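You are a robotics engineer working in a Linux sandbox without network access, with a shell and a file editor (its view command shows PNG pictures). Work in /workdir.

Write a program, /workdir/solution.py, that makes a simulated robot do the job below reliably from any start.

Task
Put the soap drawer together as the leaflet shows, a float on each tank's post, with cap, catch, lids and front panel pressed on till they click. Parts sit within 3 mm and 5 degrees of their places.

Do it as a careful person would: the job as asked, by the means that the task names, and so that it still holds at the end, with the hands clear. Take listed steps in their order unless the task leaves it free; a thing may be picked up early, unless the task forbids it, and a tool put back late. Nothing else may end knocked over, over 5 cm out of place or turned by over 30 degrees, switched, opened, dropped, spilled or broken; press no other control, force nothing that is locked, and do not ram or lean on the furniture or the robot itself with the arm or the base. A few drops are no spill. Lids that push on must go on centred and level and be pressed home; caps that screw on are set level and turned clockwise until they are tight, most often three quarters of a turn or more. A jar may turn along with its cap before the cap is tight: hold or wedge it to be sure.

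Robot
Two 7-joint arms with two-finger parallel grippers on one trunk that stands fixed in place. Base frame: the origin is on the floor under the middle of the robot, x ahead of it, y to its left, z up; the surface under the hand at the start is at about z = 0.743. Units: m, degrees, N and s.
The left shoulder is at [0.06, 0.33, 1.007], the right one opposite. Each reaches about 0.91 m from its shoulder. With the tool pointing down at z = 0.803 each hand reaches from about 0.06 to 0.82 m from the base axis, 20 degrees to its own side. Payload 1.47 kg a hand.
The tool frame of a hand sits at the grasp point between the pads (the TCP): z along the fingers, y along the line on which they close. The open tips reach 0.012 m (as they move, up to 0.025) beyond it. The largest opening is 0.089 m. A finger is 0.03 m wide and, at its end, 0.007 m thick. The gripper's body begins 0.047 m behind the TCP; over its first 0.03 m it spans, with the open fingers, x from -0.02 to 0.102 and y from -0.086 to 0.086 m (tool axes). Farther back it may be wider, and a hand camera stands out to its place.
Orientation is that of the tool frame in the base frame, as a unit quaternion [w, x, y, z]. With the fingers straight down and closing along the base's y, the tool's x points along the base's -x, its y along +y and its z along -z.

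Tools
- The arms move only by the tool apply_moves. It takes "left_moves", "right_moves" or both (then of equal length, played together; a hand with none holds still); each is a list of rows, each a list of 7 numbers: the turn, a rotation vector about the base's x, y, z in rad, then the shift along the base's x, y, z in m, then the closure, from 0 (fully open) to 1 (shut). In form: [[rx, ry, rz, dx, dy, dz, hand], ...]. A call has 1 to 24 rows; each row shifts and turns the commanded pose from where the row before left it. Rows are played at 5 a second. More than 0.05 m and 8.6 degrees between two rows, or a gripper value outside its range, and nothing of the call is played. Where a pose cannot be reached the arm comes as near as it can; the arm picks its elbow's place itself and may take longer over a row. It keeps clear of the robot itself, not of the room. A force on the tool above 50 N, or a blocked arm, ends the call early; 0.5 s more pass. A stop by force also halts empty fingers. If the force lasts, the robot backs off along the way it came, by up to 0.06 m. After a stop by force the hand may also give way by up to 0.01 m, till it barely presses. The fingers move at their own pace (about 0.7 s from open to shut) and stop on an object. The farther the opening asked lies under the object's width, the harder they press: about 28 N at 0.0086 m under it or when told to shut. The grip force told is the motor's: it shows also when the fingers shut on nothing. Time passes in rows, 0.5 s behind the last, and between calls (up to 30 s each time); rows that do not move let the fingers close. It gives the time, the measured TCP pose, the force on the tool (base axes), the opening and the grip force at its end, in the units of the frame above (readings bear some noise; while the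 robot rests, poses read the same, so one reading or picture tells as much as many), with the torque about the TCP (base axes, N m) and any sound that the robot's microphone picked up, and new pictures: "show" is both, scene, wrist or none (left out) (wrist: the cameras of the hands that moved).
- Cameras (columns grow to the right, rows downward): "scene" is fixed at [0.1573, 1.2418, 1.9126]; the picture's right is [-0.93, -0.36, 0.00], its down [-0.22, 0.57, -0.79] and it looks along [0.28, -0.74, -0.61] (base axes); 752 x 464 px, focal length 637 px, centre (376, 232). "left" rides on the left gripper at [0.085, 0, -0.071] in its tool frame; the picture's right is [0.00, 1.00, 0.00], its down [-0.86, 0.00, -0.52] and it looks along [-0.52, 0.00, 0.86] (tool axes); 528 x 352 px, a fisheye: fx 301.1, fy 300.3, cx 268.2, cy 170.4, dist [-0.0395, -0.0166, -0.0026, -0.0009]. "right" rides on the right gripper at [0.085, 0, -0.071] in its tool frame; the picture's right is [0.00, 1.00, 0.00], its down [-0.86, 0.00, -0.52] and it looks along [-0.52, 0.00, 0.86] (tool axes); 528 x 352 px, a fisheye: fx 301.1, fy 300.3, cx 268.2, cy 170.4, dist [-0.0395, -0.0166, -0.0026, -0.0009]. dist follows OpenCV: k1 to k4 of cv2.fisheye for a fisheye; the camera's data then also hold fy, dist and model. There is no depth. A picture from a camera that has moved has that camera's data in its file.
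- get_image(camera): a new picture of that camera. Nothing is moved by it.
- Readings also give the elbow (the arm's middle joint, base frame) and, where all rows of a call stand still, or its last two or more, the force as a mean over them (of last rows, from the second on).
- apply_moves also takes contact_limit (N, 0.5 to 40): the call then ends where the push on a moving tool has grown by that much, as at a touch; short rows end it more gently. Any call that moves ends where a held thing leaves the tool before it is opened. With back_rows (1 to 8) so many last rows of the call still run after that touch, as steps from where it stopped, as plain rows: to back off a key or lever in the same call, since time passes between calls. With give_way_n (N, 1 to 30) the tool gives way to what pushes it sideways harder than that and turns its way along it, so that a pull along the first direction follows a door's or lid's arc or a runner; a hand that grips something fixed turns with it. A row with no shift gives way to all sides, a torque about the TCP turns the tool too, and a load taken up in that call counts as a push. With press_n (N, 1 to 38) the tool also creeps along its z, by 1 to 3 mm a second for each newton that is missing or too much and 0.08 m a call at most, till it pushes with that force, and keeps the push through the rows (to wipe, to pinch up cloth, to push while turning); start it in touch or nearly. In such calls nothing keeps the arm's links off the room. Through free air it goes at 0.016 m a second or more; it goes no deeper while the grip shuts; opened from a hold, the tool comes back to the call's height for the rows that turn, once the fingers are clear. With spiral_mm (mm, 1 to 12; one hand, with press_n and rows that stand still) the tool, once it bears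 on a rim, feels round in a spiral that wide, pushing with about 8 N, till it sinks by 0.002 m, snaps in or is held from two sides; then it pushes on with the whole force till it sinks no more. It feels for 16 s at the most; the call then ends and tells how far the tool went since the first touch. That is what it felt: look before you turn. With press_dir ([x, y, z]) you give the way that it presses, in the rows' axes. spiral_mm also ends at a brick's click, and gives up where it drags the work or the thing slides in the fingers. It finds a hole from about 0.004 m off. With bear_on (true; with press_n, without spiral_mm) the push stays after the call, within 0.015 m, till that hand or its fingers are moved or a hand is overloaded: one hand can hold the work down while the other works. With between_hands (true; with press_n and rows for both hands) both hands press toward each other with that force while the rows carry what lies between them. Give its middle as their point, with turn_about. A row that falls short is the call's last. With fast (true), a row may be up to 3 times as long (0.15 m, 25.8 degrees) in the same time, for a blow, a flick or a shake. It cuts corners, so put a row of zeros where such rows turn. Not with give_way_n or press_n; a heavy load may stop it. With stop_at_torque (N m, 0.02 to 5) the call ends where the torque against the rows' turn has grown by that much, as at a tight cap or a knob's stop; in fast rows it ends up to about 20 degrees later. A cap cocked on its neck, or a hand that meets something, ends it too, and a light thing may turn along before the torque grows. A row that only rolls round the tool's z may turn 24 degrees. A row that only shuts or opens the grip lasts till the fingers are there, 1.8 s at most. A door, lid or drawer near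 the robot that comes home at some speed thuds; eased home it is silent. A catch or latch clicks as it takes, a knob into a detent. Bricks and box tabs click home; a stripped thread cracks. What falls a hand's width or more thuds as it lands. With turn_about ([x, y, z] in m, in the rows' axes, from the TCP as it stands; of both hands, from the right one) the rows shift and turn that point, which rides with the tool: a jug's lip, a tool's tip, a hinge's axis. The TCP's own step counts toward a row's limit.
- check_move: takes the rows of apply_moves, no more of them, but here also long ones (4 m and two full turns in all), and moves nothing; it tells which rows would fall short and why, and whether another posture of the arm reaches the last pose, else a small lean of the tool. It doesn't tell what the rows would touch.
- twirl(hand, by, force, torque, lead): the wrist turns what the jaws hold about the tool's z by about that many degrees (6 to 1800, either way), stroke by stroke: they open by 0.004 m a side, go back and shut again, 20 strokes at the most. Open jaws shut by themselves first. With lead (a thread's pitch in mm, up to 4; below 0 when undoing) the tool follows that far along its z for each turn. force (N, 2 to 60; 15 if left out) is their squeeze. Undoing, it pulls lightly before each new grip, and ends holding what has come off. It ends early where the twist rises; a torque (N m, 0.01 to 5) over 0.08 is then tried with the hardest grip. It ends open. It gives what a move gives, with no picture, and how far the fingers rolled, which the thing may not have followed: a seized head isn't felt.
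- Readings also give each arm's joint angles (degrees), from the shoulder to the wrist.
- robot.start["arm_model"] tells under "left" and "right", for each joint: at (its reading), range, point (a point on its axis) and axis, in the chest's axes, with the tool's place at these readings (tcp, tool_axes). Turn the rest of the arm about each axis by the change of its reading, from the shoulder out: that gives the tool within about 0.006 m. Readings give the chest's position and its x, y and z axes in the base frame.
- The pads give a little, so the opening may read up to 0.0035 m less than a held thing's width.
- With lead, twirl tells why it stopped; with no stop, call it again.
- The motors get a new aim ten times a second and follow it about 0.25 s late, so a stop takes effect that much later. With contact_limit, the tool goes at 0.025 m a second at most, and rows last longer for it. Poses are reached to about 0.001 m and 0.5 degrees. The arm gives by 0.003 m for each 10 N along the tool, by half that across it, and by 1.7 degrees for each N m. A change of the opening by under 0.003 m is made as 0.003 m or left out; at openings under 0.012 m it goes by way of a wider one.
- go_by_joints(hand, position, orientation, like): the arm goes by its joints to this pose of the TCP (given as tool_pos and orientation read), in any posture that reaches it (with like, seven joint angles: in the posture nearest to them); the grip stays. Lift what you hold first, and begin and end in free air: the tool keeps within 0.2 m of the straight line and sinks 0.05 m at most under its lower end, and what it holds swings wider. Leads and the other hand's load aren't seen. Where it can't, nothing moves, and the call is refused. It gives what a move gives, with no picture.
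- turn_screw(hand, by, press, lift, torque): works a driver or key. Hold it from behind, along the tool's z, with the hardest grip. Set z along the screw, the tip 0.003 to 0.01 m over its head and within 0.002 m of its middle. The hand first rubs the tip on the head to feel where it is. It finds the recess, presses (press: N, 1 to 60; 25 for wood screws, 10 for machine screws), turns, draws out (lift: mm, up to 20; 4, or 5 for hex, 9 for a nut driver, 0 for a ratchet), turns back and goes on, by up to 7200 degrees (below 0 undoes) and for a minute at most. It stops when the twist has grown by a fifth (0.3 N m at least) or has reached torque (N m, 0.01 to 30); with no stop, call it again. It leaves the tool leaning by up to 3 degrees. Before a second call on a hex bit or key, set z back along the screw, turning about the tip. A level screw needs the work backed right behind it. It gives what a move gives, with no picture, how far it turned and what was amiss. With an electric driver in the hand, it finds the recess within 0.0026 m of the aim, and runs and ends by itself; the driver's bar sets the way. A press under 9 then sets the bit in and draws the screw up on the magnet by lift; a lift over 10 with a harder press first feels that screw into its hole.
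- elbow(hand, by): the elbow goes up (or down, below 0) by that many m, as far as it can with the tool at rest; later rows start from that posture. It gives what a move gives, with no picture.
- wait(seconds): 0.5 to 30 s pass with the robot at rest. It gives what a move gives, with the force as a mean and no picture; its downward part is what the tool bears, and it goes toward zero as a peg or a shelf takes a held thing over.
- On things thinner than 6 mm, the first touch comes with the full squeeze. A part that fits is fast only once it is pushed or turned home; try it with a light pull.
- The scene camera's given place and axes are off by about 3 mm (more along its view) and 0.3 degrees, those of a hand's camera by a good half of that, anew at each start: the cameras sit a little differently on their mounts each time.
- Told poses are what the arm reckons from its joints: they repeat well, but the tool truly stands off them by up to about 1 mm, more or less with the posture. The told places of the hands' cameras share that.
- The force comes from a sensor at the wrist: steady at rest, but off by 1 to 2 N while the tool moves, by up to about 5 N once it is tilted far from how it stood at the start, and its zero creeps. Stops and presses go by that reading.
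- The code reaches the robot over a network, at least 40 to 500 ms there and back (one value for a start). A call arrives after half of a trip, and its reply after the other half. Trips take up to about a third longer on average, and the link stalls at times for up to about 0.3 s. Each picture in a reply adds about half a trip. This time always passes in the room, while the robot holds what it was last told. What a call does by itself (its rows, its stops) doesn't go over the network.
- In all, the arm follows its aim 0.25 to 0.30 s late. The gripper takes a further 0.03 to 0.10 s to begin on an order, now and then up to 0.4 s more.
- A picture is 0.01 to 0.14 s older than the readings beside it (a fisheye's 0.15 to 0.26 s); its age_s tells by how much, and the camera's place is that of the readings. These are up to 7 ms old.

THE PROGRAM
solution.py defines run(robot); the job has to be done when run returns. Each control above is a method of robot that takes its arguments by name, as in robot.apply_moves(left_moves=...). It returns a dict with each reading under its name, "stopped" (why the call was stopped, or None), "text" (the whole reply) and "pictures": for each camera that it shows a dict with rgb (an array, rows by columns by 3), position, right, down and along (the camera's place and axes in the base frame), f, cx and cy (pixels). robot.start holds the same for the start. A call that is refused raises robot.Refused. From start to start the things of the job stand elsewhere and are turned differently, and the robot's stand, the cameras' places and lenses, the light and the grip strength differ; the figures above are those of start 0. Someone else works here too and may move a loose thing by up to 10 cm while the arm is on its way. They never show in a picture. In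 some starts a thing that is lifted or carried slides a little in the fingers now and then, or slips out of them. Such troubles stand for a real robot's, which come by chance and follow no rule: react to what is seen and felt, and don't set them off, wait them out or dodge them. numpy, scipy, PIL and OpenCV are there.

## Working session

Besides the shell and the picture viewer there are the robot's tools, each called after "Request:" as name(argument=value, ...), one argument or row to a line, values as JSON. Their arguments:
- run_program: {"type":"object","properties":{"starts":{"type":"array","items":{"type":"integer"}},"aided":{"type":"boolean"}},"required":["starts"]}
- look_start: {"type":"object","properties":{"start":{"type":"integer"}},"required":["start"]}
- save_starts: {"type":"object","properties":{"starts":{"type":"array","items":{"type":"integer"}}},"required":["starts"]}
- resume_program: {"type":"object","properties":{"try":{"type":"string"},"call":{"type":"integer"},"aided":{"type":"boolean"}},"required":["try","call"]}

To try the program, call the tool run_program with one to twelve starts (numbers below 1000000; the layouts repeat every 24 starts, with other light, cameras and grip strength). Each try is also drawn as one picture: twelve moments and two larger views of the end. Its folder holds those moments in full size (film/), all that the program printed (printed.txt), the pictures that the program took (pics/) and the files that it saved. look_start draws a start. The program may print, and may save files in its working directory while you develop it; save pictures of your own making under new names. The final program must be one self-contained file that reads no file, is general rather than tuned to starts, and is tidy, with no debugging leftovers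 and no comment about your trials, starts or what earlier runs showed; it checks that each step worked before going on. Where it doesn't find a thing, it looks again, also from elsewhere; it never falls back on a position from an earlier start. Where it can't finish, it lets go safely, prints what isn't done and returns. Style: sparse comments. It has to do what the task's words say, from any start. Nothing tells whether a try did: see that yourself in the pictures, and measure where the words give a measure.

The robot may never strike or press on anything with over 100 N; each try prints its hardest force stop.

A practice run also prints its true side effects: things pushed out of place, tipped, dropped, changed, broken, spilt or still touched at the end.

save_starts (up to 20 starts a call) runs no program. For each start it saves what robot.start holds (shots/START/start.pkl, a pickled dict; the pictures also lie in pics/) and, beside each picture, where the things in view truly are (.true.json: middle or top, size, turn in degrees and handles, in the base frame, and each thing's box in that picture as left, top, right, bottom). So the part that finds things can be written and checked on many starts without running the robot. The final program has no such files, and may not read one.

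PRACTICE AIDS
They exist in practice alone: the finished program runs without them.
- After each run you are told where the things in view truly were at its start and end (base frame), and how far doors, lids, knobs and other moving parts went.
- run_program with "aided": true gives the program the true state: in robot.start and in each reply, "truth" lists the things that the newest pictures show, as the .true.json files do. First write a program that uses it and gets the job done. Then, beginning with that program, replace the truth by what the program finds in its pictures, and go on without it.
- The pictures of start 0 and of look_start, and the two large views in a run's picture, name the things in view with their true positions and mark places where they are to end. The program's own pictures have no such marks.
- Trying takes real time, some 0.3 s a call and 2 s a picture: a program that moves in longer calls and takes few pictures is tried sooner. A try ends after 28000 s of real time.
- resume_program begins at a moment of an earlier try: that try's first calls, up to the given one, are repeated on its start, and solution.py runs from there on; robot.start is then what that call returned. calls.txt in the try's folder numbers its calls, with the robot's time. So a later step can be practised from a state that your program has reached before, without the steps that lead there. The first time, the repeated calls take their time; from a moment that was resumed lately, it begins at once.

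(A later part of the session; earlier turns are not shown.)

```bash
cd /workdir && ls && wc -l src/*.py hook.py && cat src/10_geometry.py src/20_parts.py
```

```text
build.sh
colstat.py
dev.py
dimfit.py
ed.py
exp_survey.py
hook.py
layouts.py
mont.py
old
pics
runs
shots
solution.py
src
start0
t_plan.py
t_survey.py
v
xlib.py
  203 src/10_geometry.py
  111 src/20_parts.py
  174 src/30_arm.py
  350 src/40_vision.py
  230 src/50_plan.py
  243 src/60_bench.py
  209 src/70_job.py
   35 hook.py
 1555 total
"""Put the soap drawer together: cap, catch, flap, tanks, floats, lids, front panel."""
import contextlib
import copy
import functools
import itertools

import cv2
import numpy as np
from scipy.ndimage import maximum_filter1d
from scipy.spatial.transform import Rotation

MM = 0.001
UP = np.array([0.0, 0.0, 1.0])
HANDS = ('left', 'right')


# ---------------------------------------------------------------- poses (4 x 4)

def unit(v):
    v = np.asarray(v, float)
    return v / np.maximum(np.linalg.norm(v, axis=-1, keepdims=True), 1e-12)


def dot(a, b):
    return (a * b).sum(-1)


def ramp(value, low, high):
    return np.clip((value - low) / (high - low), 0, 1)


def grid(*axes):
    return np.stack(np.meshgrid(*axes, indexing='ij'), -1).reshape(-1, len(axes))


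def wrap(degrees):
    return (degrees + 180) % 360 - 180


def pose(R=np.eye(3), p=(0, 0, 0)):
    T = np.zeros(np.broadcast_shapes(R.shape[:-2], np.shape(p)[:-1]) + (4, 4))
    T[..., :3, :3], T[..., :3, 3], T[..., 3, 3] = R, p, 1
    return T


def shift(x, y, z):
    return pose(p=(x, y, z))


def spin(rotvec):
    return pose(Rotation.from_rotvec(rotvec).as_matrix())


def turn(axis, degrees):
    return spin(np.multiply.outer(np.radians(degrees), np.eye(3)['xyz'.index(axis)]))


def about(point, T):
    return pose(p=point) @ T @ pose(p=-np.asarray(point))


def inv(T):
    return np.linalg.inv(T)


def carry(T, points):
    place = T[:3, 3] if T.ndim == 2 else T[..., None, :3, 3]
    return points @ np.swapaxes(T[..., :3, :3], -1, -2) + place


def moved(T, step):
    T = T.copy()
    T[..., :3, 3] += step
    return T


def nudge(x, pivot=(0, 0, 0)):
    """A turn by x[3:] about the pivot and a shift by x[:3]."""
    return moved(about(pivot, spin(x[..., 3:])), x[..., :3])


def rotvec(R):
    return Rotation.from_matrix(R[:3, :3]).as_rotvec()


def apart(A, B):
    """Distance and angle in degrees between two poses."""
    cos = ((A[..., :3, :3] * B[..., :3, :3]).sum((-1, -2)) - 1) / 2
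    return np.linalg.norm(A[..., :3, 3] - B[..., :3, 3], axis=-1), np.degrees(np.arccos(np.clip(cos, -1, 1)))


def heading(T):
    return np.degrees(np.arctan2(T[1, 0], T[0, 0]))


def lean(T):
    return np.degrees(np.arccos(np.clip(T[..., 2, 2], -1, 1)))


def swing(a, b):
    """The shortest rotation vector that takes direction a to b."""
    axis = np.cross(a, b)
    return unit(axis) * np.arctan2(np.linalg.norm(axis), a @ b)


# ---------------------------------------------------------------- solids

def box(x0, x1, y0, y1, z0, z1):
    return (min(x0, x1), min(y0, y1), z0), (max(x0, x1), max(y0, y1), z1), False


def rod(x, y, radius, z0, z1):
    return (x - radius, y - radius, z0), (x + radius, y + radius, z1), True


def pair(x0, x1, *rest):
    return [box(x0, x1, *rest), box(-x0, -x1, *rest)]


class Solid:
    """A union of boxes and upright rods, given in mm, with sample points on its edges and on flat marks."""

    def __init__(self, pieces, step=3.0, marks=()):
        every = list(pieces) + list(marks)
        self.count = len(pieces)
        self.lo = np.array([p[0] for p in every]) * MM
        self.hi = np.array([p[1] for p in every]) * MM
        self.round = np.array([p[2] for p in every])
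        self.mid, self.half = (self.lo + self.hi) / 2, (self.hi - self.lo) / 2
        self.centre = (self.lo.min(0) + self.hi.max(0)) / 2
        self.radius = np.linalg.norm(self.hi.max(0) - self.centre)
        self.step = step * MM
        points, ways, owner = map(np.concatenate, zip(*(self._edges(k) for k in range(len(every)))))
        across = np.where(np.abs(ways[:, 2:]) > 0.5, [1.0, 0, 0], np.cross(ways, UP))
        third = np.cross(ways, across)
        filled = sum(self.distance(points + 0.15 * MM * (a * across + b * third)) < 0
                     for a in (-1, 1) for b in (-1, 1))
        keep = (filled == 1) | (owner >= self.count)
        keep = np.flatnonzero(keep)[np.unique(points[keep].round(6), axis=0, return_index=True)[1]]
        self.points, self.ways = points[keep], ways[keep]

    def _along(self, k, axis):
        n = int(round(2 * self.half[k, axis] / self.step))
        return ((np.arange(n) + 0.5) / max(n, 1) * 2 - 1)[:, None] * np.eye(3)[axis] * self.half[k]

    def _edges(self, k):
        points, ways = [], []
        if self.round[k]:
            a = np.linspace(0, 2 * np.pi, max(12, int(2 * np.pi * self.half[k, 0] / self.step)), endpoint=False)
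            for z in (-1, 1):
                points.append(self.mid[k] + np.c_[np.cos(a), np.sin(a), 0 * a + z] * self.half[k])
                ways.append(np.c_[-np.sin(a), np.cos(a), 0 * a])
        else:
            for axis in range(3):
                for signs in itertools.product((-1, 1), repeat=2):
                    line = self.mid[k] + np.insert(signs, axis, 0) * self.half[k] + self._along(k, axis)
                    points.append(line)
                    ways.append(0 * line + np.eye(3)[axis])
        points = np.concatenate(points)
        return points, np.concatenate(ways), np.full(len(points), k)

    def distance(self, points):
        """Signed distance from points to the solid."""
        least = np.full(points.shape[:-1], np.inf)
        for k in range(self.count):
            d = np.abs(points - self.mid[k])
            x, y, z = (d[..., i] - self.half[k, i] for i in range(3))
            if self.round[k]:
                x, y = np.hypot(d[..., 0], d[..., 1]) - self.half[k, 0], -1.0
            outside = np.sqrt(np.maximum(x, 0) ** 2 + np.maximum(y, 0) ** 2 + np.maximum(z, 0) ** 2)
            least = np.minimum(least, outside + np.minimum(np.maximum(np.maximum(x, y), z), 0))
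        return least

    def depth(self, eye, rays, grow=0.0):
        """How far each unit ray from the eye goes till it meets the solid."""
        eye, rays = np.moveaxis(eye, -1, 0).astype(np.float32), np.moveaxis(rays, -1, 0).astype(np.float32, 'C')
        slope = 1 / np.where(rays == 0, np.float32(1e-9), rays)
        nearest = np.full(rays.shape[1:], np.inf, np.float32)
        for k in range(self.count):
            half = (self.half[k] + grow).tolist()
            o = [eye[i] - float(self.mid[k, i]) for i in range(3)]
            spans = [(-o[i] * slope[i], half[i] * np.abs(slope[i])) for i in range(2 * self.round[k], 3)]
            if self.round[k]:
                flat = rays[0] ** 2 + rays[1] ** 2 + 1e-12
                chord = flat * half[0] ** 2 - (rays[0] * o[1] - rays[1] * o[0]) ** 2
                spans.append((-(rays[0] * o[0] + rays[1] * o[1]) / flat, np.sign(chord) * np.sqrt(np.abs(chord)) / flat))
            enter = functools.reduce(np.maximum, [middle - width for middle, width in spans])
            leave = functools.reduce(np.minimum, [middle + width for middle, width in spans])
            nearest = np.where((enter < leave) & (leave > 0), np.minimum(nearest, enter), nearest)
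        return nearest

    def outline(self, eye):
        """The edge points seen from the eye, and the directions of their edges."""
        found = [(self.points, self.ways)]
        for k in np.flatnonzero(self.round[:self.count]):
            o, r = (eye - self.mid[k])[:2], self.half[k, 0]
            if np.linalg.norm(o) > 1.05 * r:
                for a in np.arctan2(o[1], o[0]) + np.array([-1, 1]) * np.arccos(r / np.linalg.norm(o)):
                    line = self.mid[k] + r * np.array([np.cos(a), np.sin(a), 0]) + self._along(k, 2)
                    found.append((line, 0 * line + UP))
        points, ways = map(np.concatenate, zip(*found))
        seen = self.depth(eye, unit(points - eye), -0.1 * MM) > np.linalg.norm(points - eye, axis=1)
        return points[seen], ways[seen]


# ---------------------------------------------------------------- the parts
# Each part's frame has its origin in the middle of its underside, y toward the back of the drawer.

ONE = np.eye(4)[None]
HALF_TURN = turn('z', [0, 180])
ROUND = turn('z', np.arange(0, 360, 15))
FLIPS = np.array([np.eye(4)] + [turn(axis, 180) for axis in 'zxy'])
FACES = np.r_[turn('x', [0, 90, -90, 180]), turn('y', [90, -90])]


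class Kind:
    """solid: all its edges; hull: its coloured outline; rests: how it can lie on a table, upright first;
    same: turns that change nothing; twins: turns that change only details;
    handles: (piece, axis along which the fingers close, how unwelcome)."""

    def __init__(self, pieces, hull=None, marks=(), rests=ONE, same=ONE, twins=ONE, handles=(), clicks=False):
        self.hull = Solid(hull or pieces, 6.0)
        self.solid = Solid(pieces, 1.5 + 20 * self.hull.radius, marks)
        self.centre, self.radius = self.hull.centre, self.hull.radius
        self.same, self.twins = same, about(self.centre, twins)
        self.handles, self.clicks = handles, clicks
        self.rests = np.array([self.grounded(R @ shift(*-self.centre), 0) for R in rests])

    def grounded(self, T, level):
        return moved(T, UP * (level - carry(T, self.solid.points)[:, 2].min()))


FLOOR, RIM = 4.3, 42.2
DRAWER = Kind(
    [box(-93, 93, -112, 112, 0, FLOOR), box(-93, 93, 109, 112, 0, RIM), box(-93, 93, -87.7, -85.1, 0, RIM),
     box(-39, 39, 42.2, 45, 0, RIM), rod(0, 77, 4.75, 0, 29.5), box(53.2, 87, 82.4, 110, 0, 36),
     box(65.1, 75.1, 90.5, 100.5, 30, 48)]
    + pair(90.1, 93, -87.7, 112, 0, RIM) + pair(37.2, 39.9, -87, 111, 0, RIM)
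    + pair(38, 92, 67.2, 70, 0, 22) + pair(38, 57.8, 67.2, 70, 0, RIM) + pair(72.1, 92, 67.2, 70, 0, RIM)
    + pair(46.1, 64.2, -102.8, -96.8, 0, 34) + pair(32, 38, -12.75, -9.5, 0, 41.5) + pair(32, 38, -5.9, -2.55, 0, 41.5),
    hull=[box(-93, 93, -112, 112, 0, FLOOR), box(-93, 93, -87.7, 112, 0, RIM)],
    marks=pair(49.2, 81, -57.6, 42.3, FLOOR, FLOOR),
    handles=[(box(-20, 20, 42.2, 45, 22, RIM), 1, 0)] + [(wall, 0, 0.3) for wall in pair(90.1, 93, -30, 50, 22, RIM)]
    + [(box(-20, 20, 109, 112, 22, RIM), 1, 0.6), (box(-20, 20, -87.7, -85.1, 22, RIM), 1, 0.6)])
CAP = Kind(
    [rod(0, 0, 11.6, 0, 35), rod(0, 0, 21, 34.3, 37), rod(0, 0, 7.5, 36, 52)],
    rests=turn('x', [0, 74.7, 132, 180]), same=ROUND, clicks=True,
    handles=[(rod(0, 0, 7.5, 37, 52), 0, 0), (rod(0, 0, 11.6, 0, 34), 0, 0.3)])
CATCH = Kind(
    [box(-13, 13, -12, 12, 0, 19)], marks=[box(-5, 5, -5, 5, 0, 0)],
    rests=FACES, same=HALF_TURN, twins=np.r_[FACES, turn('z', 90) @ FACES].transpose(0, 2, 1), clicks=True,
    handles=[(box(-13, 13, -12, 12, 0, 19), axis, 0) for axis in range(3)])
FLAP = Kind(
    [box(-36.5, 36.5, -1.3, 1.3, 0, 45), box(-14, 14, -3, 3, 44, 60)],
    rests=turn('x', [0, 88]), same=HALF_TURN,
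    handles=[(box(-14, 14, -3, 3, 45, 60), 1, 0), (box(-14, 14, -3, 3, 45, 60), 0, 0.6),
             (box(-36.5, 36.5, -1.3, 1.3, 0, 45), 0, 1.5), (box(-14, 14, -1.3, 1.3, 0, 60), 2, 2)])
TANK_BODY = box(-24.5, 24.5, -75.5, 75.5, 0, 58)
TANK_SIDES = pair(22.3, 24.5, -75.5, 75.5, 0, 58)
TANK_ENDS = [box(-24.5, 24.5, s * 73.3, s * 75.5, 0, 58) for s in (-1, 1)]
TANK = Kind(
    [box(-24.5, 24.5, -75.5, 75.5, 0, 2.5), rod(0, 35, 3, 1, 42.7), box(-5, 5, 75, 87.5, 20, 29)] + TANK_SIDES + TANK_ENDS,
    hull=[TANK_BODY], rests=turn('y', [0, 90, -90, 180]), twins=FLIPS,
    handles=[(TANK_BODY, 0, 0), (TANK_BODY, 2, 2)] + [(wall, 0, 2.5) for wall in TANK_SIDES]
    + [(wall, 1, 2.5) for wall in TANK_ENDS])
FLOAT = Kind(
    [rod(0, 0, 14, 0, 18)], marks=[rod(0, 0, 4.2, 0, 18)], rests=turn('x', [0, 90, 180]),
    same=np.r_[ROUND, about((0, 0, 9 * MM), turn('x', 180)) @ ROUND],
    handles=[(rod(0, 0, 14, 0, 18), 0, 0)])
LID_PLATE, LID_KNOB = box(-24.5, 24.5, -75.5, 75.5, 6, 8.7), rod(0, 0, 15.5, 8, 22)
LID = Kind(
    [box(-22, 22, -73, 73, 0, 7), LID_PLATE, LID_KNOB], rests=turn('y', [0, 180]), same=HALF_TURN, clicks=True,
    handles=[(LID_KNOB, 0, 0), (LID_PLATE, 0, 2)])
PANEL_BODY = box(-103, 103, -10.2, 10.2, 0, 70)
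PANEL = Kind(
    [PANEL_BODY], marks=[box(-55, 55, -10.2, -10.2, 12, 34)] + pair(45.5, 64.5, -3.5, 3.5, 0, 0),
    rests=turn('x', [0, 90, -90, 180]), twins=FLIPS, clicks=True,
    handles=[(PANEL_BODY, 1, 0), (PANEL_BODY, 2, 0.5)])
STAND = Kind([box(-50, 50, -27, 27, 0, 16)])
LEAFLET = Kind([box(-210, 210, 0, 5, z, z + 27) for z in range(0, 297, 27)])

MAT = 3 * MM
SLOT_FLOOR = 4 * MM
LEAFLET_LEAN = turn('x', -27)

# In the leaflet's order: name, kind, colour, what it goes on, its place there and the length of its way in (mm).
STEPS = [
    ('siphon cap', CAP, 'teal', 'drawer', (0, 77, FLOOR), 25),
    ('release catch', CATCH, 'green', 'drawer', (70.1, 95.5, 36), 12),
    ('powder flap', FLAP, 'yellow', 'drawer', (0, -7.7, FLOOR), 38),
    ('blue tank', TANK, 'blue', 'drawer', (-65, -8.9, FLOOR), 38),
    ('pink tank', TANK, 'pink', 'drawer', (65, -8.9, FLOOR), 38),
    ('float of the blue tank', FLOAT, 'orange', 'blue tank', (0, 35, 2.5), 40),
    ('float of the pink tank', FLOAT, 'orange', 'pink tank', (0, 35, 2.5), 40),
    ('blue lid', LID, 'blue', 'blue tank', (0, 0, 52), 6),
    ('pink lid', LID, 'pink', 'pink tank', (0, 0, 52), 6),
    ('front panel', PANEL, 'white', 'drawer', (0, -99.8, FLOOR), 30),
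]


class Thing:
    def __init__(self, name, kind, colour, base=None, place=(0, 0, 0), way_in=0):
        self.name, self.kind, self.colour, self.base = name, kind, colour, base
        self.place, self.way_in = shift(*np.multiply(place, MM)), way_in * MM
        self.pose, self.sigma = None, ON_TABLE
        self.sure = self.mounted = self.done = False

    @property
    def centre(self):
        return carry(self.pose, self.kind.centre)

    @property
    def seat(self):
        return self.base.pose @ self.place
```

```bash
cd /workdir && cat src/30_arm.py hook.py build.sh
```

```text
# ---------------------------------------------------------------- hands and arms

DOWN = pose(np.diag([-1.0, 1.0, -1.0]))
EYE = pose(np.array([[0, 1, 0], [-0.8556, 0, -0.5177], [-0.5177, 0, 0.8556]]).T, (0.085, 0, -0.071))
SHOULDER = {'left': np.array([0.06, 0.33, 1.007]), 'right': np.array([0.06, -0.33, 1.007])}
SIDE = {'left': 1, 'right': -1}
OTHER = {'left': 'right', 'right': 'left'}
WIDEST = 0.089


def tip(gap):
    """How far the finger tips reach beyond the TCP."""
    return np.sqrt(0.055 ** 2 - (0.035465 - (WIDEST - gap) / 2) ** 2) - 0.03004


def hand_pieces(gap, play=0.0):
    """The hand in its tool frame; the fingers take up the room to open by play on each side."""
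    g, t, p = gap / 2 / MM, tip(gap) / MM, play / MM
    fingers = [box(-x, x, s * (g + y0), s * (g + y1 + p), z0, z1)
               for x, y0, y1, z0, z1 in ((15.3, 0, 6.5, t - 38, t), (12, 1, 12.5, t - 42, t - 9),
                                         (13, 1, 26, -50, t - 42), (7, 20, 48, -85, t - 54)) for s in (-1, 1)]
    return fingers + [box(-27, 27, -50, 50, -62, -47), box(-38, 38, -53, 53, -135, -62),
                      box(-55, -33, -18, 18, -120, -80), box(68, 106, -15, 15, -98, -61),
                      box(38, 75, -8, 8, -135, -88), rod(0, 0, 48, -290, -135)]


@functools.cache
def hand_solid(gap, play=0.0):
    return Solid(hand_pieces(gap, play), 15.0)


@functools.cache
def fingers_solid(gap):
    return Solid(hand_pieces(gap)[:10], 30.0)


@functools.cache
def hand_points(gap, play=0.0):
    return np.r_[Solid(hand_pieces(gap, play)[:4], 4.0).points, hand_solid(gap, play).points]


def posture(hand, T):
    """Joint angles with the elbow up, and the distance from shoulder to wrist, for tool poses T."""
    x, z = T[..., :3, 0], T[..., :3, 2]
    flange = T[..., :3, 3] - 0.2468 * z - SHOULDER[hand]
    upper, lower = np.hypot(0.293, 0.0525), np.hypot(0.3425, 0.0775)
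    upper_crook, lower_crook = np.arctan2(0.0525, 0.293), np.arctan2(0.0775, 0.3425)
    offset = unit(flange * [1, 1, 0])
    offset = unit(offset - z * dot(offset, z)[..., None])
    for _ in range(8):
        wrist = flange - 0.076 * offset
        stretch = np.linalg.norm(wrist, axis=-1)
        out = unit(wrist * [1, 1, 0])
        side = np.cross(UP, out)
        bend = np.arccos(np.clip((stretch ** 2 - upper ** 2 - lower ** 2) / (2 * upper * lower), -1, 1))
        rise = np.arcsin(wrist[..., 2] / stretch) + np.arctan2(lower * np.sin(bend), upper + lower * np.cos(bend))
        slope = (rise - bend - lower_crook)[..., None]
        forearm = out * np.cos(slope) + UP * np.sin(slope)
        hinge = unit(np.cross(forearm, z) + 1e-6 * side)
        hinge = hinge * np.sign(dot(hinge, side))[..., None]
        offset = unit(offset + np.cross(z, hinge))

    def angle(a, b, axis):
        return np.arctan2(dot(np.cross(a, b), axis), dot(a, b))

    m = -SIDE[hand]
    joints = [m * np.arctan2(out[..., 1], out[..., 0]), np.pi / 2 - rise - upper_crook, 0 * bend,
              bend + upper_crook + lower_crook, m * angle(side, hinge, forearm), angle(forearm, z, hinge),
              m * angle(offset, x, z)]
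    return np.degrees(np.stack(joints, -1)), stretch


def strain(hand, T):
    """How awkward tool poses are for the arm; infinite out of reach."""
    q, stretch = posture(hand, T)
    cost = 0.0
    for value, easy, limit in ((stretch, 0.605, 0.628), (stretch, 0.36, 0.23), (np.abs(q[..., 6]), 125, 166),
                               (q[..., 5], 32, 14), (q[..., 5], 120, 150), (np.abs(q[..., 4]), 55, 85)):
        part = np.maximum((value - easy) / (limit - easy), 0)
        cost = cost + np.where(part > 1, np.inf, part ** 2)
    return cost


def tilt_and_yaw(T):
    tilt = swing(-UP, T[:3, 2])
    return tilt, heading(spin(-tilt) @ T @ DOWN)


def tool_pose(place, yaw, tilt=(0, 0, 0)):
    return shift(*place) @ spin(tilt) @ turn('z', yaw) @ DOWN


class Link:
    """The robot and its latest readings."""

    def __init__(self, robot):
        self.robot, self.reading = robot, robot.start

    def call(self, name, **arguments):
        self.reading = getattr(self.robot, name)(**arguments)
        return self.reading


class Arm:
    def __init__(self, link, hand):
        self.link, self.hand = link, hand
        self.opening = WIDEST

    def read(self, what):
        return np.array(self.link.reading[f'{self.hand}_{what}'], float)

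    @property
    def pose(self):
        return pose(Rotation.from_quat(np.roll(self.read('orientation'), -1)).as_matrix(), self.read('tool_pos'))

    @property
    def gap(self):
        return float(self.read('finger_gap'))

    def play(self, rows, **options):
        closure = float(np.clip(1 - self.opening / WIDEST, 0, 1))
        for first in range(0, len(rows), 24):
            moves = [[*map(float, row), closure] for row in rows[first:first + 24]]
            reply = self.link.call('apply_moves', **{f'{self.hand}_moves': moves}, **options)
            if reply['stopped']:
                break
        return reply

    def rest(self, rows=1, **options):
        return self.play(np.zeros((rows, 6)), **options)

    def follow(self, poses, step=0.045, **options):
        rows, last = [], self.pose
        for T in poses:
            row = np.r_[rotvec(T @ inv(last)), T[:3, 3] - last[:3, 3]]
            n = int(max(np.linalg.norm(row[3:]) / step, np.linalg.norm(row[:3]) / 0.148)) + 1
            rows += [row / n] * n
            last = T
        return self.play(rows, **options)

    def step(self, by, **options):
        return self.follow([moved(self.pose, by)], **options)

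    def trim(self, goal, tries=3):
        for _ in range(tries):
            distance, angle = apart(self.pose, goal)
            if distance < 0.35 * MM and angle < 0.25:
                break
            self.follow([goal])

    def open(self, opening):
        self.opening = min(opening, WIDEST)
        return self.rest()

    def blend(self, goal):
        """Poses from here to the goal, rolling the way round that the wrist allows."""
        start = self.pose
        (tilt0, yaw0), (tilt1, yaw1) = tilt_and_yaw(start), tilt_and_yaw(goal)
        way, now = goal[:3, 3] - start[:3, 3], self.read('joint angles')[6]
        options = []
        for roll in wrap(yaw1 - yaw0) + np.array([0, -360, 360]):
            n = int(max(np.linalg.norm(way) / 0.036, (abs(roll) + np.degrees(np.linalg.norm(tilt1 - tilt0))) / 8)) + 1
            poses = np.array([tool_pose(start[:3, 3] + f * way, yaw0 + f * roll, tilt0 + f * (tilt1 - tilt0))
                              for f in np.linspace(0, 1, n + 1)])
            wrist = np.unwrap(np.r_[now, posture(self.hand, poses)[0][:, 6]], period=360)
            options.append((abs(wrist[-1]), poses))
        return min(options, key=lambda option: option[0])[1]

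    def by_joints(self, goal):
        self.link.call('go_by_joints', hand=self.hand, position=goal[:3, 3].tolist(),
                       orientation=np.roll(Rotation.from_matrix(goal[:3, :3]).as_quat(), 1).tolist(),
                       like=posture(self.hand, goal)[0].tolist())


import pickle, traceback, time
LOG, PICS, JOB = [], [], []
def _f(a):
    if isinstance(a, (float, np.floating)): return f'{a:.2f}'
    if isinstance(a, np.ndarray): return '[' + ' '.join(f'{v:.1f}' for v in a.ravel()) + ']'
    return str(a).replace('\n', '|')
def note(*a): LOG.append(f'{JOB[0].link.count:3d} {JOB[0].link.reading["t"]:5.0f} ' + ' '.join(map(_f, a)))
_print = print
def print(*a): _print(*a); note('##', *a)
_call, _photo, _run, _init = Link.call, Bench.photo, run, Bench.__init__
Link.count = 0
def call(self, name, **k):
    self.count += 1
    try: r = _call(self, name, **k)
    except Exception as e: note('REFUSED', name, e); raise
    extra = {key: v for key, v in r.items() if not key.startswith(('left_', 'right_', 'chest')) and key not in ('t', 'text', 'pictures', 'truth', 'stopped')}
    if r['stopped'] or extra: note('   >', (r['stopped'] or '')[:90], extra or '')
    return r
def photo(self, hand):
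    v = _photo(self, hand)
    PICS.append(dict(v.picture, cam=hand, call=self.link.count, tool=self.arms[hand].pose, gap=self.arms[hand].gap, other=(self.arms[OTHER[hand]].gap, self.arms[OTHER[hand]].pose), truth=self.link.reading.get('truth'),
                     poses={t.name: t.pose for t in self.known()}, table=self.table, load=self.load and (self.load.name, self.holder, {k: v for k, v in self.grip.__dict__.items() if k != 'kind'}), mounted=[t.name for t in self.parts if t.mounted]))
    note('photo', len(PICS) - 1, hand, 'j', self.arms[hand].read('joint angles').round().astype(int).tolist())
    return v
def init(self, robot): JOB.append(self); _init(self, robot)
Link.call, Bench.photo, Bench.__init__ = call, photo, init
def run(robot):
    t0 = time.process_time()
    try: _run(robot)
    except Exception: _print(traceback.format_exc()[-900:])
    note('cpu', time.process_time() - t0)
    open('log.txt', 'w').write('\n'.join(LOG) + '\n')
    pickle.dump((PICS, {h: (c.mount, c.white) for h, c in JOB[0].cameras.items()}), open('rec.pkl', 'wb'))
#!/bin/bash
cd /workdir; cat src/[0-9]*.py hook.py > solution.py; python3 -c "import solution"; date
```

```bash
cd /workdir && cat src/60_bench.py src/70_job.py
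```

```text
# ---------------------------------------------------------------- moving about and looking

TILTS = [np.zeros(3)] + [np.radians(tilt) * T[:3, 0] for tilt in (12, 24, 36, 48) for T in ROUND[::2]]
POINTINGS = np.array([tool_pose((0, 0, 0), yaw, tilt) for tilt in TILTS for yaw in range(0, 360, 15)])
SURVEYS = [[(0.57, y, 1.09, 38) for y in (0.44, -0.37, 0.17, -0.1)],
           [(0.5, y, 1.06, 12) for y in (0.56, -0.46, 0.28, -0.22, 0.04)]]
ON_MAT = np.array([50 * MM, 50 * MM, 0.4 * MM, 0.002, 0.002, 1.0])


class Retry(Exception):
    """A step didn't go as planned."""


def limb(hand, T):
    """Points along an arm and at its camera."""
    place, flange = T[..., :3, 3], T[..., :3, 3] - 0.25 * T[..., :3, 2]
    return np.stack([place, (place + flange) / 2, (T @ EYE)[..., :3, 3]]
                    + [flange + f * (SHOULDER[hand] + 0.2 * UP - flange) for f in (0, 0.15, 0.3, 0.5)], -2)


class Bench:
    """Both arms, and what is known of the things on the table."""

    def __init__(self, robot):
        self.link = Link(robot)
        self.arms = {hand: Arm(self.link, hand) for hand in HANDS}
        self.cameras = {hand: Camera() for hand in HANDS}
        self.table = 0.743
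        self.drawer = Thing('drawer', DRAWER, 'white')
        self.leaflet, self.stand = Thing('leaflet', LEAFLET, 'white'), Thing('stand', STAND, None)
        named = {'drawer': self.drawer}
        for name, kind, colour, base, place, way_in in STEPS:
            named[name] = Thing(name, kind, colour, named[base], place, way_in)
        self.parts = list(named.values())[1:]
        self.load = self.holder = self.grip = None

    def known(self, but=None):
        return [thing for thing in (self.drawer, self.leaflet, self.stand, *self.parts)
                if thing.pose is not None and thing is not but]

    def relief(self, but=None):
        return Relief(self.known(but), self.table)

    def put(self, thing, T):
        """Note a new pose of a thing, and of all that is mounted on it."""
        for part in self.parts:
            if part.mounted and part.base is thing:
                self.put(part, T @ inv(thing.pose) @ part.pose)
        thing.pose = T

    def check(self, reply):
        """Follow the load after a move, and notice if it is gone."""
        if self.load:
            arm, thing = self.arms[self.holder], self.load
            self.put(thing, arm.pose @ inv(self.grip.tools))
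            if 'left the tool' in (reply['stopped'] or '') or arm.gap < self.grip.width - 5 * MM:
                self.load = self.holder = thing.pose = None
                raise Retry(f'the {thing.name} slipped out of the fingers')
        return reply

    def travel(self, hand, goal):
        """Go to a pose over everything that is in the way."""
        arm, load = self.arms[hand], self.load if hand == self.holder else None
        points = hand_points(round(max(arm.gap, arm.opening), 3))
        if load:
            points = np.r_[points, carry(inv(self.grip.tools), load.kind.solid.points)]
        relief = self.relief(load)
        for _ in range(3):
            poses = arm.blend(goal)
            need = maximum_filter1d(relief.sunk(poses, points, 15 * MM, [3])[0].clip(0), 3)
            poses[:, 2, 3] += np.minimum(np.maximum.accumulate(need), np.maximum.accumulate(need[::-1])[::-1])
            reply = self.check(arm.follow([*poses[int(need[0] == 0):]] + [goal] * int(need[-1] > 0)))
            distance, angle = apart(arm.pose, goal)
            if distance < 6 * MM and angle < 3:
                return
            self.check(arm.step(0.09 * UP + 0.02 * unit((SHOULDER[hand] - arm.pose[:3, 3]) * [1, 1, 0])))
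            if 'force' in (reply['stopped'] or ''):
                break
            self.unwind(hand)
        raise Retry(f'the {hand} hand did not get through')

    def unwind(self, hand):
        """Bring the arm back into its plain posture where it stands."""
        with contextlib.suppress(self.link.robot.Refused):
            self.arms[hand].by_joints(self.arms[hand].pose)
        self.check(self.link.reading)

    def park(self, hand):
        middle = 0.1 if self.drawer.pose is None else self.drawer.centre[1]
        goal = tool_pose((0.6, np.clip(middle + 0.55 * SIDE[hand], -0.65, 0.65), 1.0), 180, (0, -0.2, 0))
        if apart(self.arms[hand].pose, goal)[0] > 0.02:
            self.travel(hand, goal)
            if abs(self.arms[hand].read('joint angles')[2]) > 25:
                self.unwind(hand)

    def photo(self, hand):
        arm, other = self.arms[hand], self.arms[OTHER[hand]]
        reply = self.check(arm.rest(show='wrist'))
        hands = [(fingers_solid(round(arm.gap, 3)), arm.pose), (hand_solid(round(other.gap, 3)), other.pose)]
        return View(reply['pictures'][hand], self.cameras[hand], hands)

    def look_at(self, thing, earlier=(), hands=HANDS, wish=None, T=None):
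        """A close view of a thing (or of it as if at T) from another side than the earlier ones."""
        T = thing.pose if T is None else T
        centre, points = carry(T, thing.kind.centre), carry(T, thing.kind.hull.points)
        relief, options = self.relief(), []
        tools = POINTINGS.copy()
        tools[:, :3, 3] = centre - tools[:, :3, :3] @ carry(EYE, np.array([0, -0.06, 1]) * (0.17 + 0.65 * thing.kind.radius + 0.05 * bool(self.load)))
        tools = tools[relief.sunk(tools, hand_points(WIDEST), 12 * MM, [3])[0] < 0]
        eyes = (tools @ EYE)[:, :3, 3]
        sides = unit(eyes - centre)
        plain = (np.degrees(np.arcsin(sides[:, 2])) - (40 if self.load else 55)) ** 2 / 600
        plain += sum(3 * ramp(sides @ unit(view.eye - centre), 0.4, 1) for view in earlier)
        for hand in hands:
            cost = plain + strain(hand, tools)
            cost += apart(tools, self.arms[hand].pose)[1] / 180 if wish is None else (apart(tools, wish)[1] / 25) ** 2
            options += [(cost[k], hand, k) for k in np.argsort(cost)[:150] if np.isfinite(cost[k])]
        blocks = [(other.kind.solid, other.pose) for other in self.known(thing)]
        if self.load:
            blocks.append((hand_solid(self.grip.width), self.arms[self.holder].pose))
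        best = (np.inf,)
        for cost, hand, k in sorted(options):
            if cost < best[0] and not (self.load and self.crowds(hand, tools[k])):
                far = np.linalg.norm(points - eyes[k], axis=1)
                hidden = np.any([solid.depth(carry(inv(P), eyes[k]), unit(points - eyes[k]) @ P[:3, :3]) < far - 2 * MM
                                 for solid, P in blocks], axis=0)
                best = min(best, (cost + 5 * hidden.mean(), hand, k))
        if best[0] == np.inf:
            return []
        _, hand, k = best
        if not self.load:
            self.park(OTHER[hand])
        self.arms[hand].opening = WIDEST
        self.travel(hand, tools[k])
        return [self.photo(hand)]

    def crowds(self, hand, goal):
        """Whether the way to a pose comes near the other arm."""
        other = limb(OTHER[hand], self.arms[OTHER[hand]].pose)

        def near(poses):
            return np.linalg.norm(limb(hand, poses)[..., None, :] - other, axis=-1).min() < 0.125
        return near(goal) or near(self.arms[hand].blend(goal))

    def overview(self, stations):
        views = []
        for x, y, z, pitch in stations:
            hand = HANDS[y < 0]
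            if self.drawer.pose is not None and self.arms[hand].pose[2, 3] < 0.98:
                self.park(hand)
            if abs(self.arms[OTHER[hand]].pose[1, 3] - y) < 0.33 or self.arms[OTHER[hand]].pose[2, 3] < 0.95:
                self.park(OTHER[hand])
            if self.arms[hand].opening < WIDEST:
                self.arms[hand].open(WIDEST)
            with contextlib.suppress(self.link.robot.Refused):
                self.arms[hand].by_joints(tool_pose((x, y, z), 180, (0, -np.radians(pitch), 0)))
            views.append(self.photo(hand))
        return views

    def first_look(self):
        views = []
        for stations in SURVEYS:
            views += self.overview(stations)
            for camera in self.cameras.values():
                camera.balance(views)
            fit = find_drawer(self.drawer, views, self.table, [], ON_MAT + [0, 0, 0.02, 0, 0, 0])
            if fit.match > 0.5 and fit.merit > 150:
                break
        else:
            raise Retry('the drawer is nowhere in sight')
        self.drawer.pose, self.drawer.sigma, self.table = fit.pose, ON_MAT, fit.pose[2, 3] - MAT
        self.leaflet.pose = find_leaflet(views, self.table, self.drawer)
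        self.find_missing(views)
        close = []
        for hand in HANDS[::-1]:
            out = self.drawer.centre - SHOULDER[hand]
            for yaw in np.degrees(np.arctan2(out[1], out[0])) + np.array([45, 180, 315]):
                close += self.look_at(self.drawer, hands=[hand], wish=tool_pose((0, 0, 0), yaw))
        fit = Fit(self.drawer, self.drawer.pose, close[-1:], self.known(), ANYHOW, FAR)
        if fit.match < 0.5 or apart(fit.pose, self.drawer.pose)[0] > 9 * MM:
            raise Retry('the drawer has moved')
        calibrate(self.drawer, views + close, self.known())
        self.table = self.drawer.pose[2, 3] - MAT
        for thing in self.parts + [self.stand]:
            thing.pose = None
        self.find_missing(views)

    def find_missing(self, views):
        for thing in sorted(self.parts, key=lambda part: -part.kind.radius):
            fit = None if thing.pose is not None else find_part(thing, views, self.known(), self.table)
            if fit:
                self.adopt(thing, fit, views)

    def adopt(self, thing, fit, views):
        fit, lead = best_twin(thing, fit.pose, views, self.known(), fit.sigma)
        thing.pose, thing.sigma, thing.sure = fit.pose, fit.sigma, lead > 12 and fit.sigma is not ANYHOW
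        if thing.kind is FLAP and lean(fit.pose) < 15 and fit.sigma is not ANYHOW:
            self.stand.pose = shift(*fit.pose[:2, 3], self.table) @ turn('z', heading(fit.pose))

    def review(self, views):
        """Compare the views with what is known; forget or find again what is no longer in its place."""
        changed = False
        for thing in [self.drawer] + self.parts:
            if thing.pose is None or thing.mounted or thing is self.load:
                continue
            fit = Fit(thing, thing.pose, views, self.known(), np.array([1.5 * MM] * 3 + [0.02] * 3), (3, 2))
            if fit.seen > 20 + 300 * thing.kind.radius and fit.match < 0.4:
                changed = True
                if thing is self.drawer:
                    found = find_drawer(thing, views, self.table, [], ON_MAT)
                    if found.match > 0.55 and found.merit > fit.merit + 50:
                        self.put(thing, found.pose)
                else:
                    thing.pose = None
        return changed

    def survey(self, wanted):
        """Look over the whole table, from more places if the wanted thing doesn't show."""
        views = []
        for stations in SURVEYS:
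            views += self.overview(stations)
            self.review(views)
            self.find_missing(views)
            if wanted.pose is not None:
                return
        raise Retry(f'the {wanted.name} is nowhere in sight')

    def inspect(self, thing):
        """Make sure how a thing lies, by close views from several sides."""
        views = []
        for count in range(1, 5):
            views += self.look_at(thing, views)
            if count > 1:
                thing.pose = None
                fit = find_part(thing, views, self.known(), self.table)
                if not fit:
                    raise Retry(f'the {thing.name} is not where it was seen')
                self.adopt(thing, fit, views)
                if thing.sure or count > 2 and len(thing.kind.twins) == 1:
                    break
        thing.sure = True


# ---------------------------------------------------------------- the job

class Job(Bench):
    def backed(self, hand, tool, relief):
        """The pose behind a grasp from which the open hand sees it and is clear of all things."""
        poses = tool @ pose(p=-np.arange(0.07, 0.16, 0.01)[:, None] * UP)
        return poses[np.argmax(np.r_[relief.sunk(poses[:-1], hand_points(WIDEST), 8 * MM, [2])[0] < 0, True])]

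    def close_on(self, hand, thing, tool, grip, opening):
        """From behind the grasp, go round the thing and shut; returns the grip as it came out."""
        arm, behind = self.arms[hand], self.arms[hand].pose
        arm.open(opening)
        arm.follow([tool @ shift(0, 0, -0.035)])
        arm.trim(tool @ shift(0, 0, -0.035), 1)
        reply = arm.follow([tool], 0.005, contact_limit=7)
        if reply['stopped'] and apart(arm.pose, tool)[0] > 2.5 * MM:
            arm.follow([behind])
            raise Retry(f'the fingers met something at the {thing.name}')
        if not reply['stopped']:
            arm.trim(tool, 1)
        arm.open(0)
        if not -4.5 * MM < arm.gap - grip.width < 3 * MM or arm.gap < 0.5 * MM:
            arm.open(max(opening, arm.gap + 6 * MM))
            arm.follow([behind])
            raise Retry(f'the fingers missed the {thing.name}')
        off, grip = inv(tool) @ arm.pose, copy.copy(grip)
        grip.tools = grip.tools @ nudge(np.r_[off[:3, 3], rotvec(off)] * [1, 0, 1, 0, 1, grip.round])
        return grip

    def pick(self, thing, plan):
        hand, arm, grip = plan.hand, self.arms[plan.hand], plan.grip
        self.park(OTHER[hand])
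        arm.opening = WIDEST
        self.travel(hand, self.backed(hand, thing.pose @ plan.stance @ grip.tools, self.relief()))
        views = [self.photo(hand)]
        sigma = np.array([1.5 * MM] * 3 + [0.05] * 3) if thing.sigma is ANYHOW else thing.sigma
        fit = Fit(thing, thing.pose, views, self.known(), sigma, FAR[1:])
        distance, angle = apart(fit.pose, thing.pose)
        note('pick', thing.name, fit.match, fit.seen, distance / MM, angle)
        if fit.match < 0.6 or distance > 4 * MM:
            thing.pose = None
            self.find_missing(views)
            thing.sure = False
            raise Retry(f'the {thing.name} has moved')
        self.put(thing, fit.pose)
        if self.review(views):
            self.survey(thing)
            raise Retry('something has moved')
        tool = thing.pose @ plan.stance @ grip.tools
        play = 22 if lean(plan.stance) % 180 > 2 else [3, 3, 5, 9][self.relief(thing).room(tool[None], grip.width)[0]]
        self.shunned.append(tool)
        self.grip = self.close_on(hand, thing, tool, grip, grip.width + 2 * play * MM)
        self.shunned.pop()
        self.load, self.holder, thing.mounted = thing, hand, False
        self.check(arm.step(15 * MM * (thing.pose[:3, 2] if thing.kind is FLAP and lean(thing.pose) < 15 else UP), step=0.008))

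    def let_go(self):
        """Open the fingers a little and draw them back."""
        arm, thing = self.arms[self.holder], self.load
        self.load = self.holder = None
        play = [2, 3, 5, 8][self.relief(thing).room(arm.pose[None], self.grip.width)[0]]
        arm.open(arm.gap + 2 * play * MM)
        arm.follow([arm.pose @ shift(0, 0, -0.01), arm.pose @ shift(0, 0, -0.03), self.backed(arm.hand, arm.pose, self.relief())])

    def measure_load(self, views):
        """Fit how the load sits between the pads; tells whether that is clear from the views."""
        thing, grip, tool = self.load, self.grip, self.arms[self.holder].pose
        frame, others = pose(tool[:3, :3], carry(thing.pose, grip.contact)), self.known(thing)
        snug = np.array([0.6 * MM, 0.4 * MM, 0.6 * MM, 0.008, 0.02, 0.04 if grip.round else 0.008])
        slid = np.array([8 * MM, 0.4 * MM, 8 * MM, 0.01, 0.3, 0.3 if grip.round else 0.01])
        score = Shadow(thing, views, thing.centre, others)
        poses = frame @ nudge(RANDOM.normal(size=(1500, 6)) * slid * RANDOM.uniform(0, 1, (1500, 1))) @ inv(frame) @ thing.pose
        fit = Fit(thing, thing.pose, views, others, snug, NEAR, frame)
        loose = max((Fit(thing, T, views, others, slid, FAR, frame) for T in (thing.pose, poses[score(poses).argmax()])),
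                    key=lambda fit: fit.merit)
        has_slid = loose.merit > fit.merit + 4 + 0.04 * fit.seen
        note('load', thing.name, len(views), fit.match, fit.merit, loose.match, loose.merit, fit.seen, loose.spread[:3] / MM,
             *[np.r_[(inv(frame) @ f.pose @ inv(thing.pose) @ frame)[:3, 3] / MM, np.degrees(rotvec(inv(frame) @ f.pose @ inv(thing.pose) @ frame))] for f in (fit, loose)])
        fit = loose if has_slid else fit
        if fit.match > 0.5:
            self.put(thing, fit.pose)
            grip.tools, grip.contact = inv(fit.pose) @ tool, carry(inv(fit.pose), frame[:3, 3])
        return fit.match > 0.5 if len(views) > 1 else fit.match > 0.6 and not has_slid and loose.spread[[0, 2]].max() < 2 * MM

    def pass_over(self, thing, plan):
        giver, taker = plan.hand, OTHER[plan.hand]
        self.travel(giver, plan.air @ self.grip.tools)
        views = [self.photo(giver)]
        self.measure_load(views)
        self.arms[taker].opening = WIDEST
        for back in (0.15, 0.08):
            self.travel(taker, thing.pose @ plan.turn @ plan.last_grip.tools @ shift(0, 0, -back))
        views.append(self.photo(taker))
        if not self.measure_load(views):
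            raise Retry(f'the {thing.name} does not sit in the hand as it should')
        tool = thing.pose @ plan.turn @ plan.last_grip.tools
        grip = self.close_on(taker, thing, tool, plan.last_grip, plan.last_grip.width + 14 * MM)
        self.arms[giver].open(self.grip.width + 12 * MM)
        self.holder, self.grip = taker, grip
        self.check(self.arms[giver].follow([self.arms[giver].pose @ shift(0, 0, -back) for back in (0.01, 0.03, 0.15)]))
        self.park(giver)

    def set_down(self, thing, plan):
        arm = self.arms[self.holder]
        self.travel(arm.hand, moved(plan.goal @ self.grip.tools, 0.025 * UP))
        self.measure_load([self.photo(arm.hand)])
        self.check(arm.follow([moved(plan.goal @ self.grip.tools, 0.008 * UP)]))
        self.check(arm.step(-0.012 * UP, step=0.002, contact_limit=3))
        thing.sigma, thing.sure = ON_TABLE, True
        self.let_go()

    def line_up(self, thing, place, doubt):
        """Hover over the seat, and measure both the load and what it goes on."""
        hand = self.holder
        self.travel(hand, moved(thing.base.pose @ place @ self.grip.tools, (thing.way_in + 0.018) * UP))
        views = [self.photo(hand)]
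        if not self.measure_load(views) or doubt:
            views += self.look_at(thing, views, [OTHER[hand]])
            clear = self.measure_load(views)
            self.park(OTHER[hand])
        for base in dict.fromkeys((self.drawer, thing.base)):
            sigma = ON_MAT if base is self.drawer else np.array([0.5 * MM, 0.5 * MM, 0.2 * MM, 0.002, 0.002, 0.005])
            fit = Fit(base, base.pose, views[:1], self.known(), sigma)
            note('base', base.name, fit.match, fit.seen, (fit.pose - base.pose)[:3, 3] / MM, apart(fit.pose, base.pose)[1])
            self.put(base, fit.pose)

    def insert(self, thing, plan):
        arm = self.arms[self.holder]
        place = inv(thing.base.pose) @ plan.goal
        short = carry(place, thing.kind.centre)[2] - carry(thing.place, thing.kind.centre)[2]
        place = moved(place, -short * UP)

        def height():
            return thing.centre[2] - carry(thing.seat, thing.kind.centre)[2]

        def tell(tag):
            note(tag, (thing.centre - carry(thing.seat, thing.kind.centre)) / MM, arm.read('force'), arm.gap / MM, self.link.reading['text'].split('\nt:')[0][:400])

        self.line_up(thing, place, False)
        goal = thing.base.pose @ place @ self.grip.tools
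        self.check(arm.follow([moved(goal, (thing.way_in + h) * UP) for h in (0.016, 0.005)]))
        arm.trim(moved(goal, (thing.way_in + 0.005) * UP))
        self.check(arm.step((short - MM - thing.way_in - 0.005) * UP, step=0.003, contact_limit=5))
        tell('down')
        if height() > short + 2 * MM or thing.kind.clicks:
            for force in (8, 20, 36):
                self.check(arm.rest(10, press_n=force, press_dir=[0, 0, -1]))
                tell(f'press {force}')
                if not thing.kind.clicks:
                    break
                if height() > thing.way_in - 2 * MM:
                    self.check(arm.rest(4, press_n=10, press_dir=[0, 0, -1], spiral_mm=3))
                    tell('spiral')
        self.check(arm.rest(4, press_n=1, press_dir=[0, 0, -1]))
        tell('ease')
        self.let_go()
        thing.pose, thing.mounted = thing.base.pose @ place, True
        arm.open(WIDEST)
        fit = Fit(thing, thing.pose, [self.photo(arm.hand)], self.known(), np.array([1.5 * MM, 1.5 * MM, 5 * MM, 0.05, 0.05, 0.05]))
        note('verify', fit.match, fit.seen, (fit.pose - thing.pose)[:3, 3] / MM, apart(fit.pose, thing.pose)[1])
        thing.done = True

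    def advance(self, thing):
        """Take the thing one leg of its way."""
        if not self.load:
            if thing.pose is None:
                self.survey(thing)
            if not thing.sure:
                self.inspect(thing)
        plan = Plan(thing, self.relief(thing), self.drawer, self.load and (self.holder, self.grip), self.shunned)
        if plan.cost == np.inf:
            raise Retry(f'there is no way to take the {thing.name} to its place')
        note('plan', thing.name, plan.cost, plan.hand, plan.seats, plan.air is not None, 180 - lean(plan.goal @ plan.last_grip.tools), plan.grip.width / MM)
        if not self.load:
            self.pick(thing, plan)
        if plan.air is not None:
            self.pass_over(thing, plan)
        if plan.seats:
            self.insert(thing, plan)
        else:
            self.set_down(thing, plan)

    def assemble(self):
        self.first_look()
        for thing in self.parts:
            self.shunned = []
            floats = [part for part in self.parts if part.kind is FLOAT and not part.mounted and part.pose is not None]
            if thing.kind is FLOAT and len(floats) == 2:
                a, b = floats
                if (a.centre - b.centre)[1] * (a.seat - b.seat)[1, 3] < 0:
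                    for name in ('pose', 'sigma', 'sure'):
                        a.__dict__[name], b.__dict__[name] = b.__dict__[name], a.__dict__[name]
            for _ in range(6):
                try:
                    self.advance(thing)
                except Retry as trouble:
                    print(trouble)
                if thing.done:
                    break
            else:
                break
        for hand in HANDS:
            self.park(hand)


def run(robot):
    Job(robot).assemble()
```

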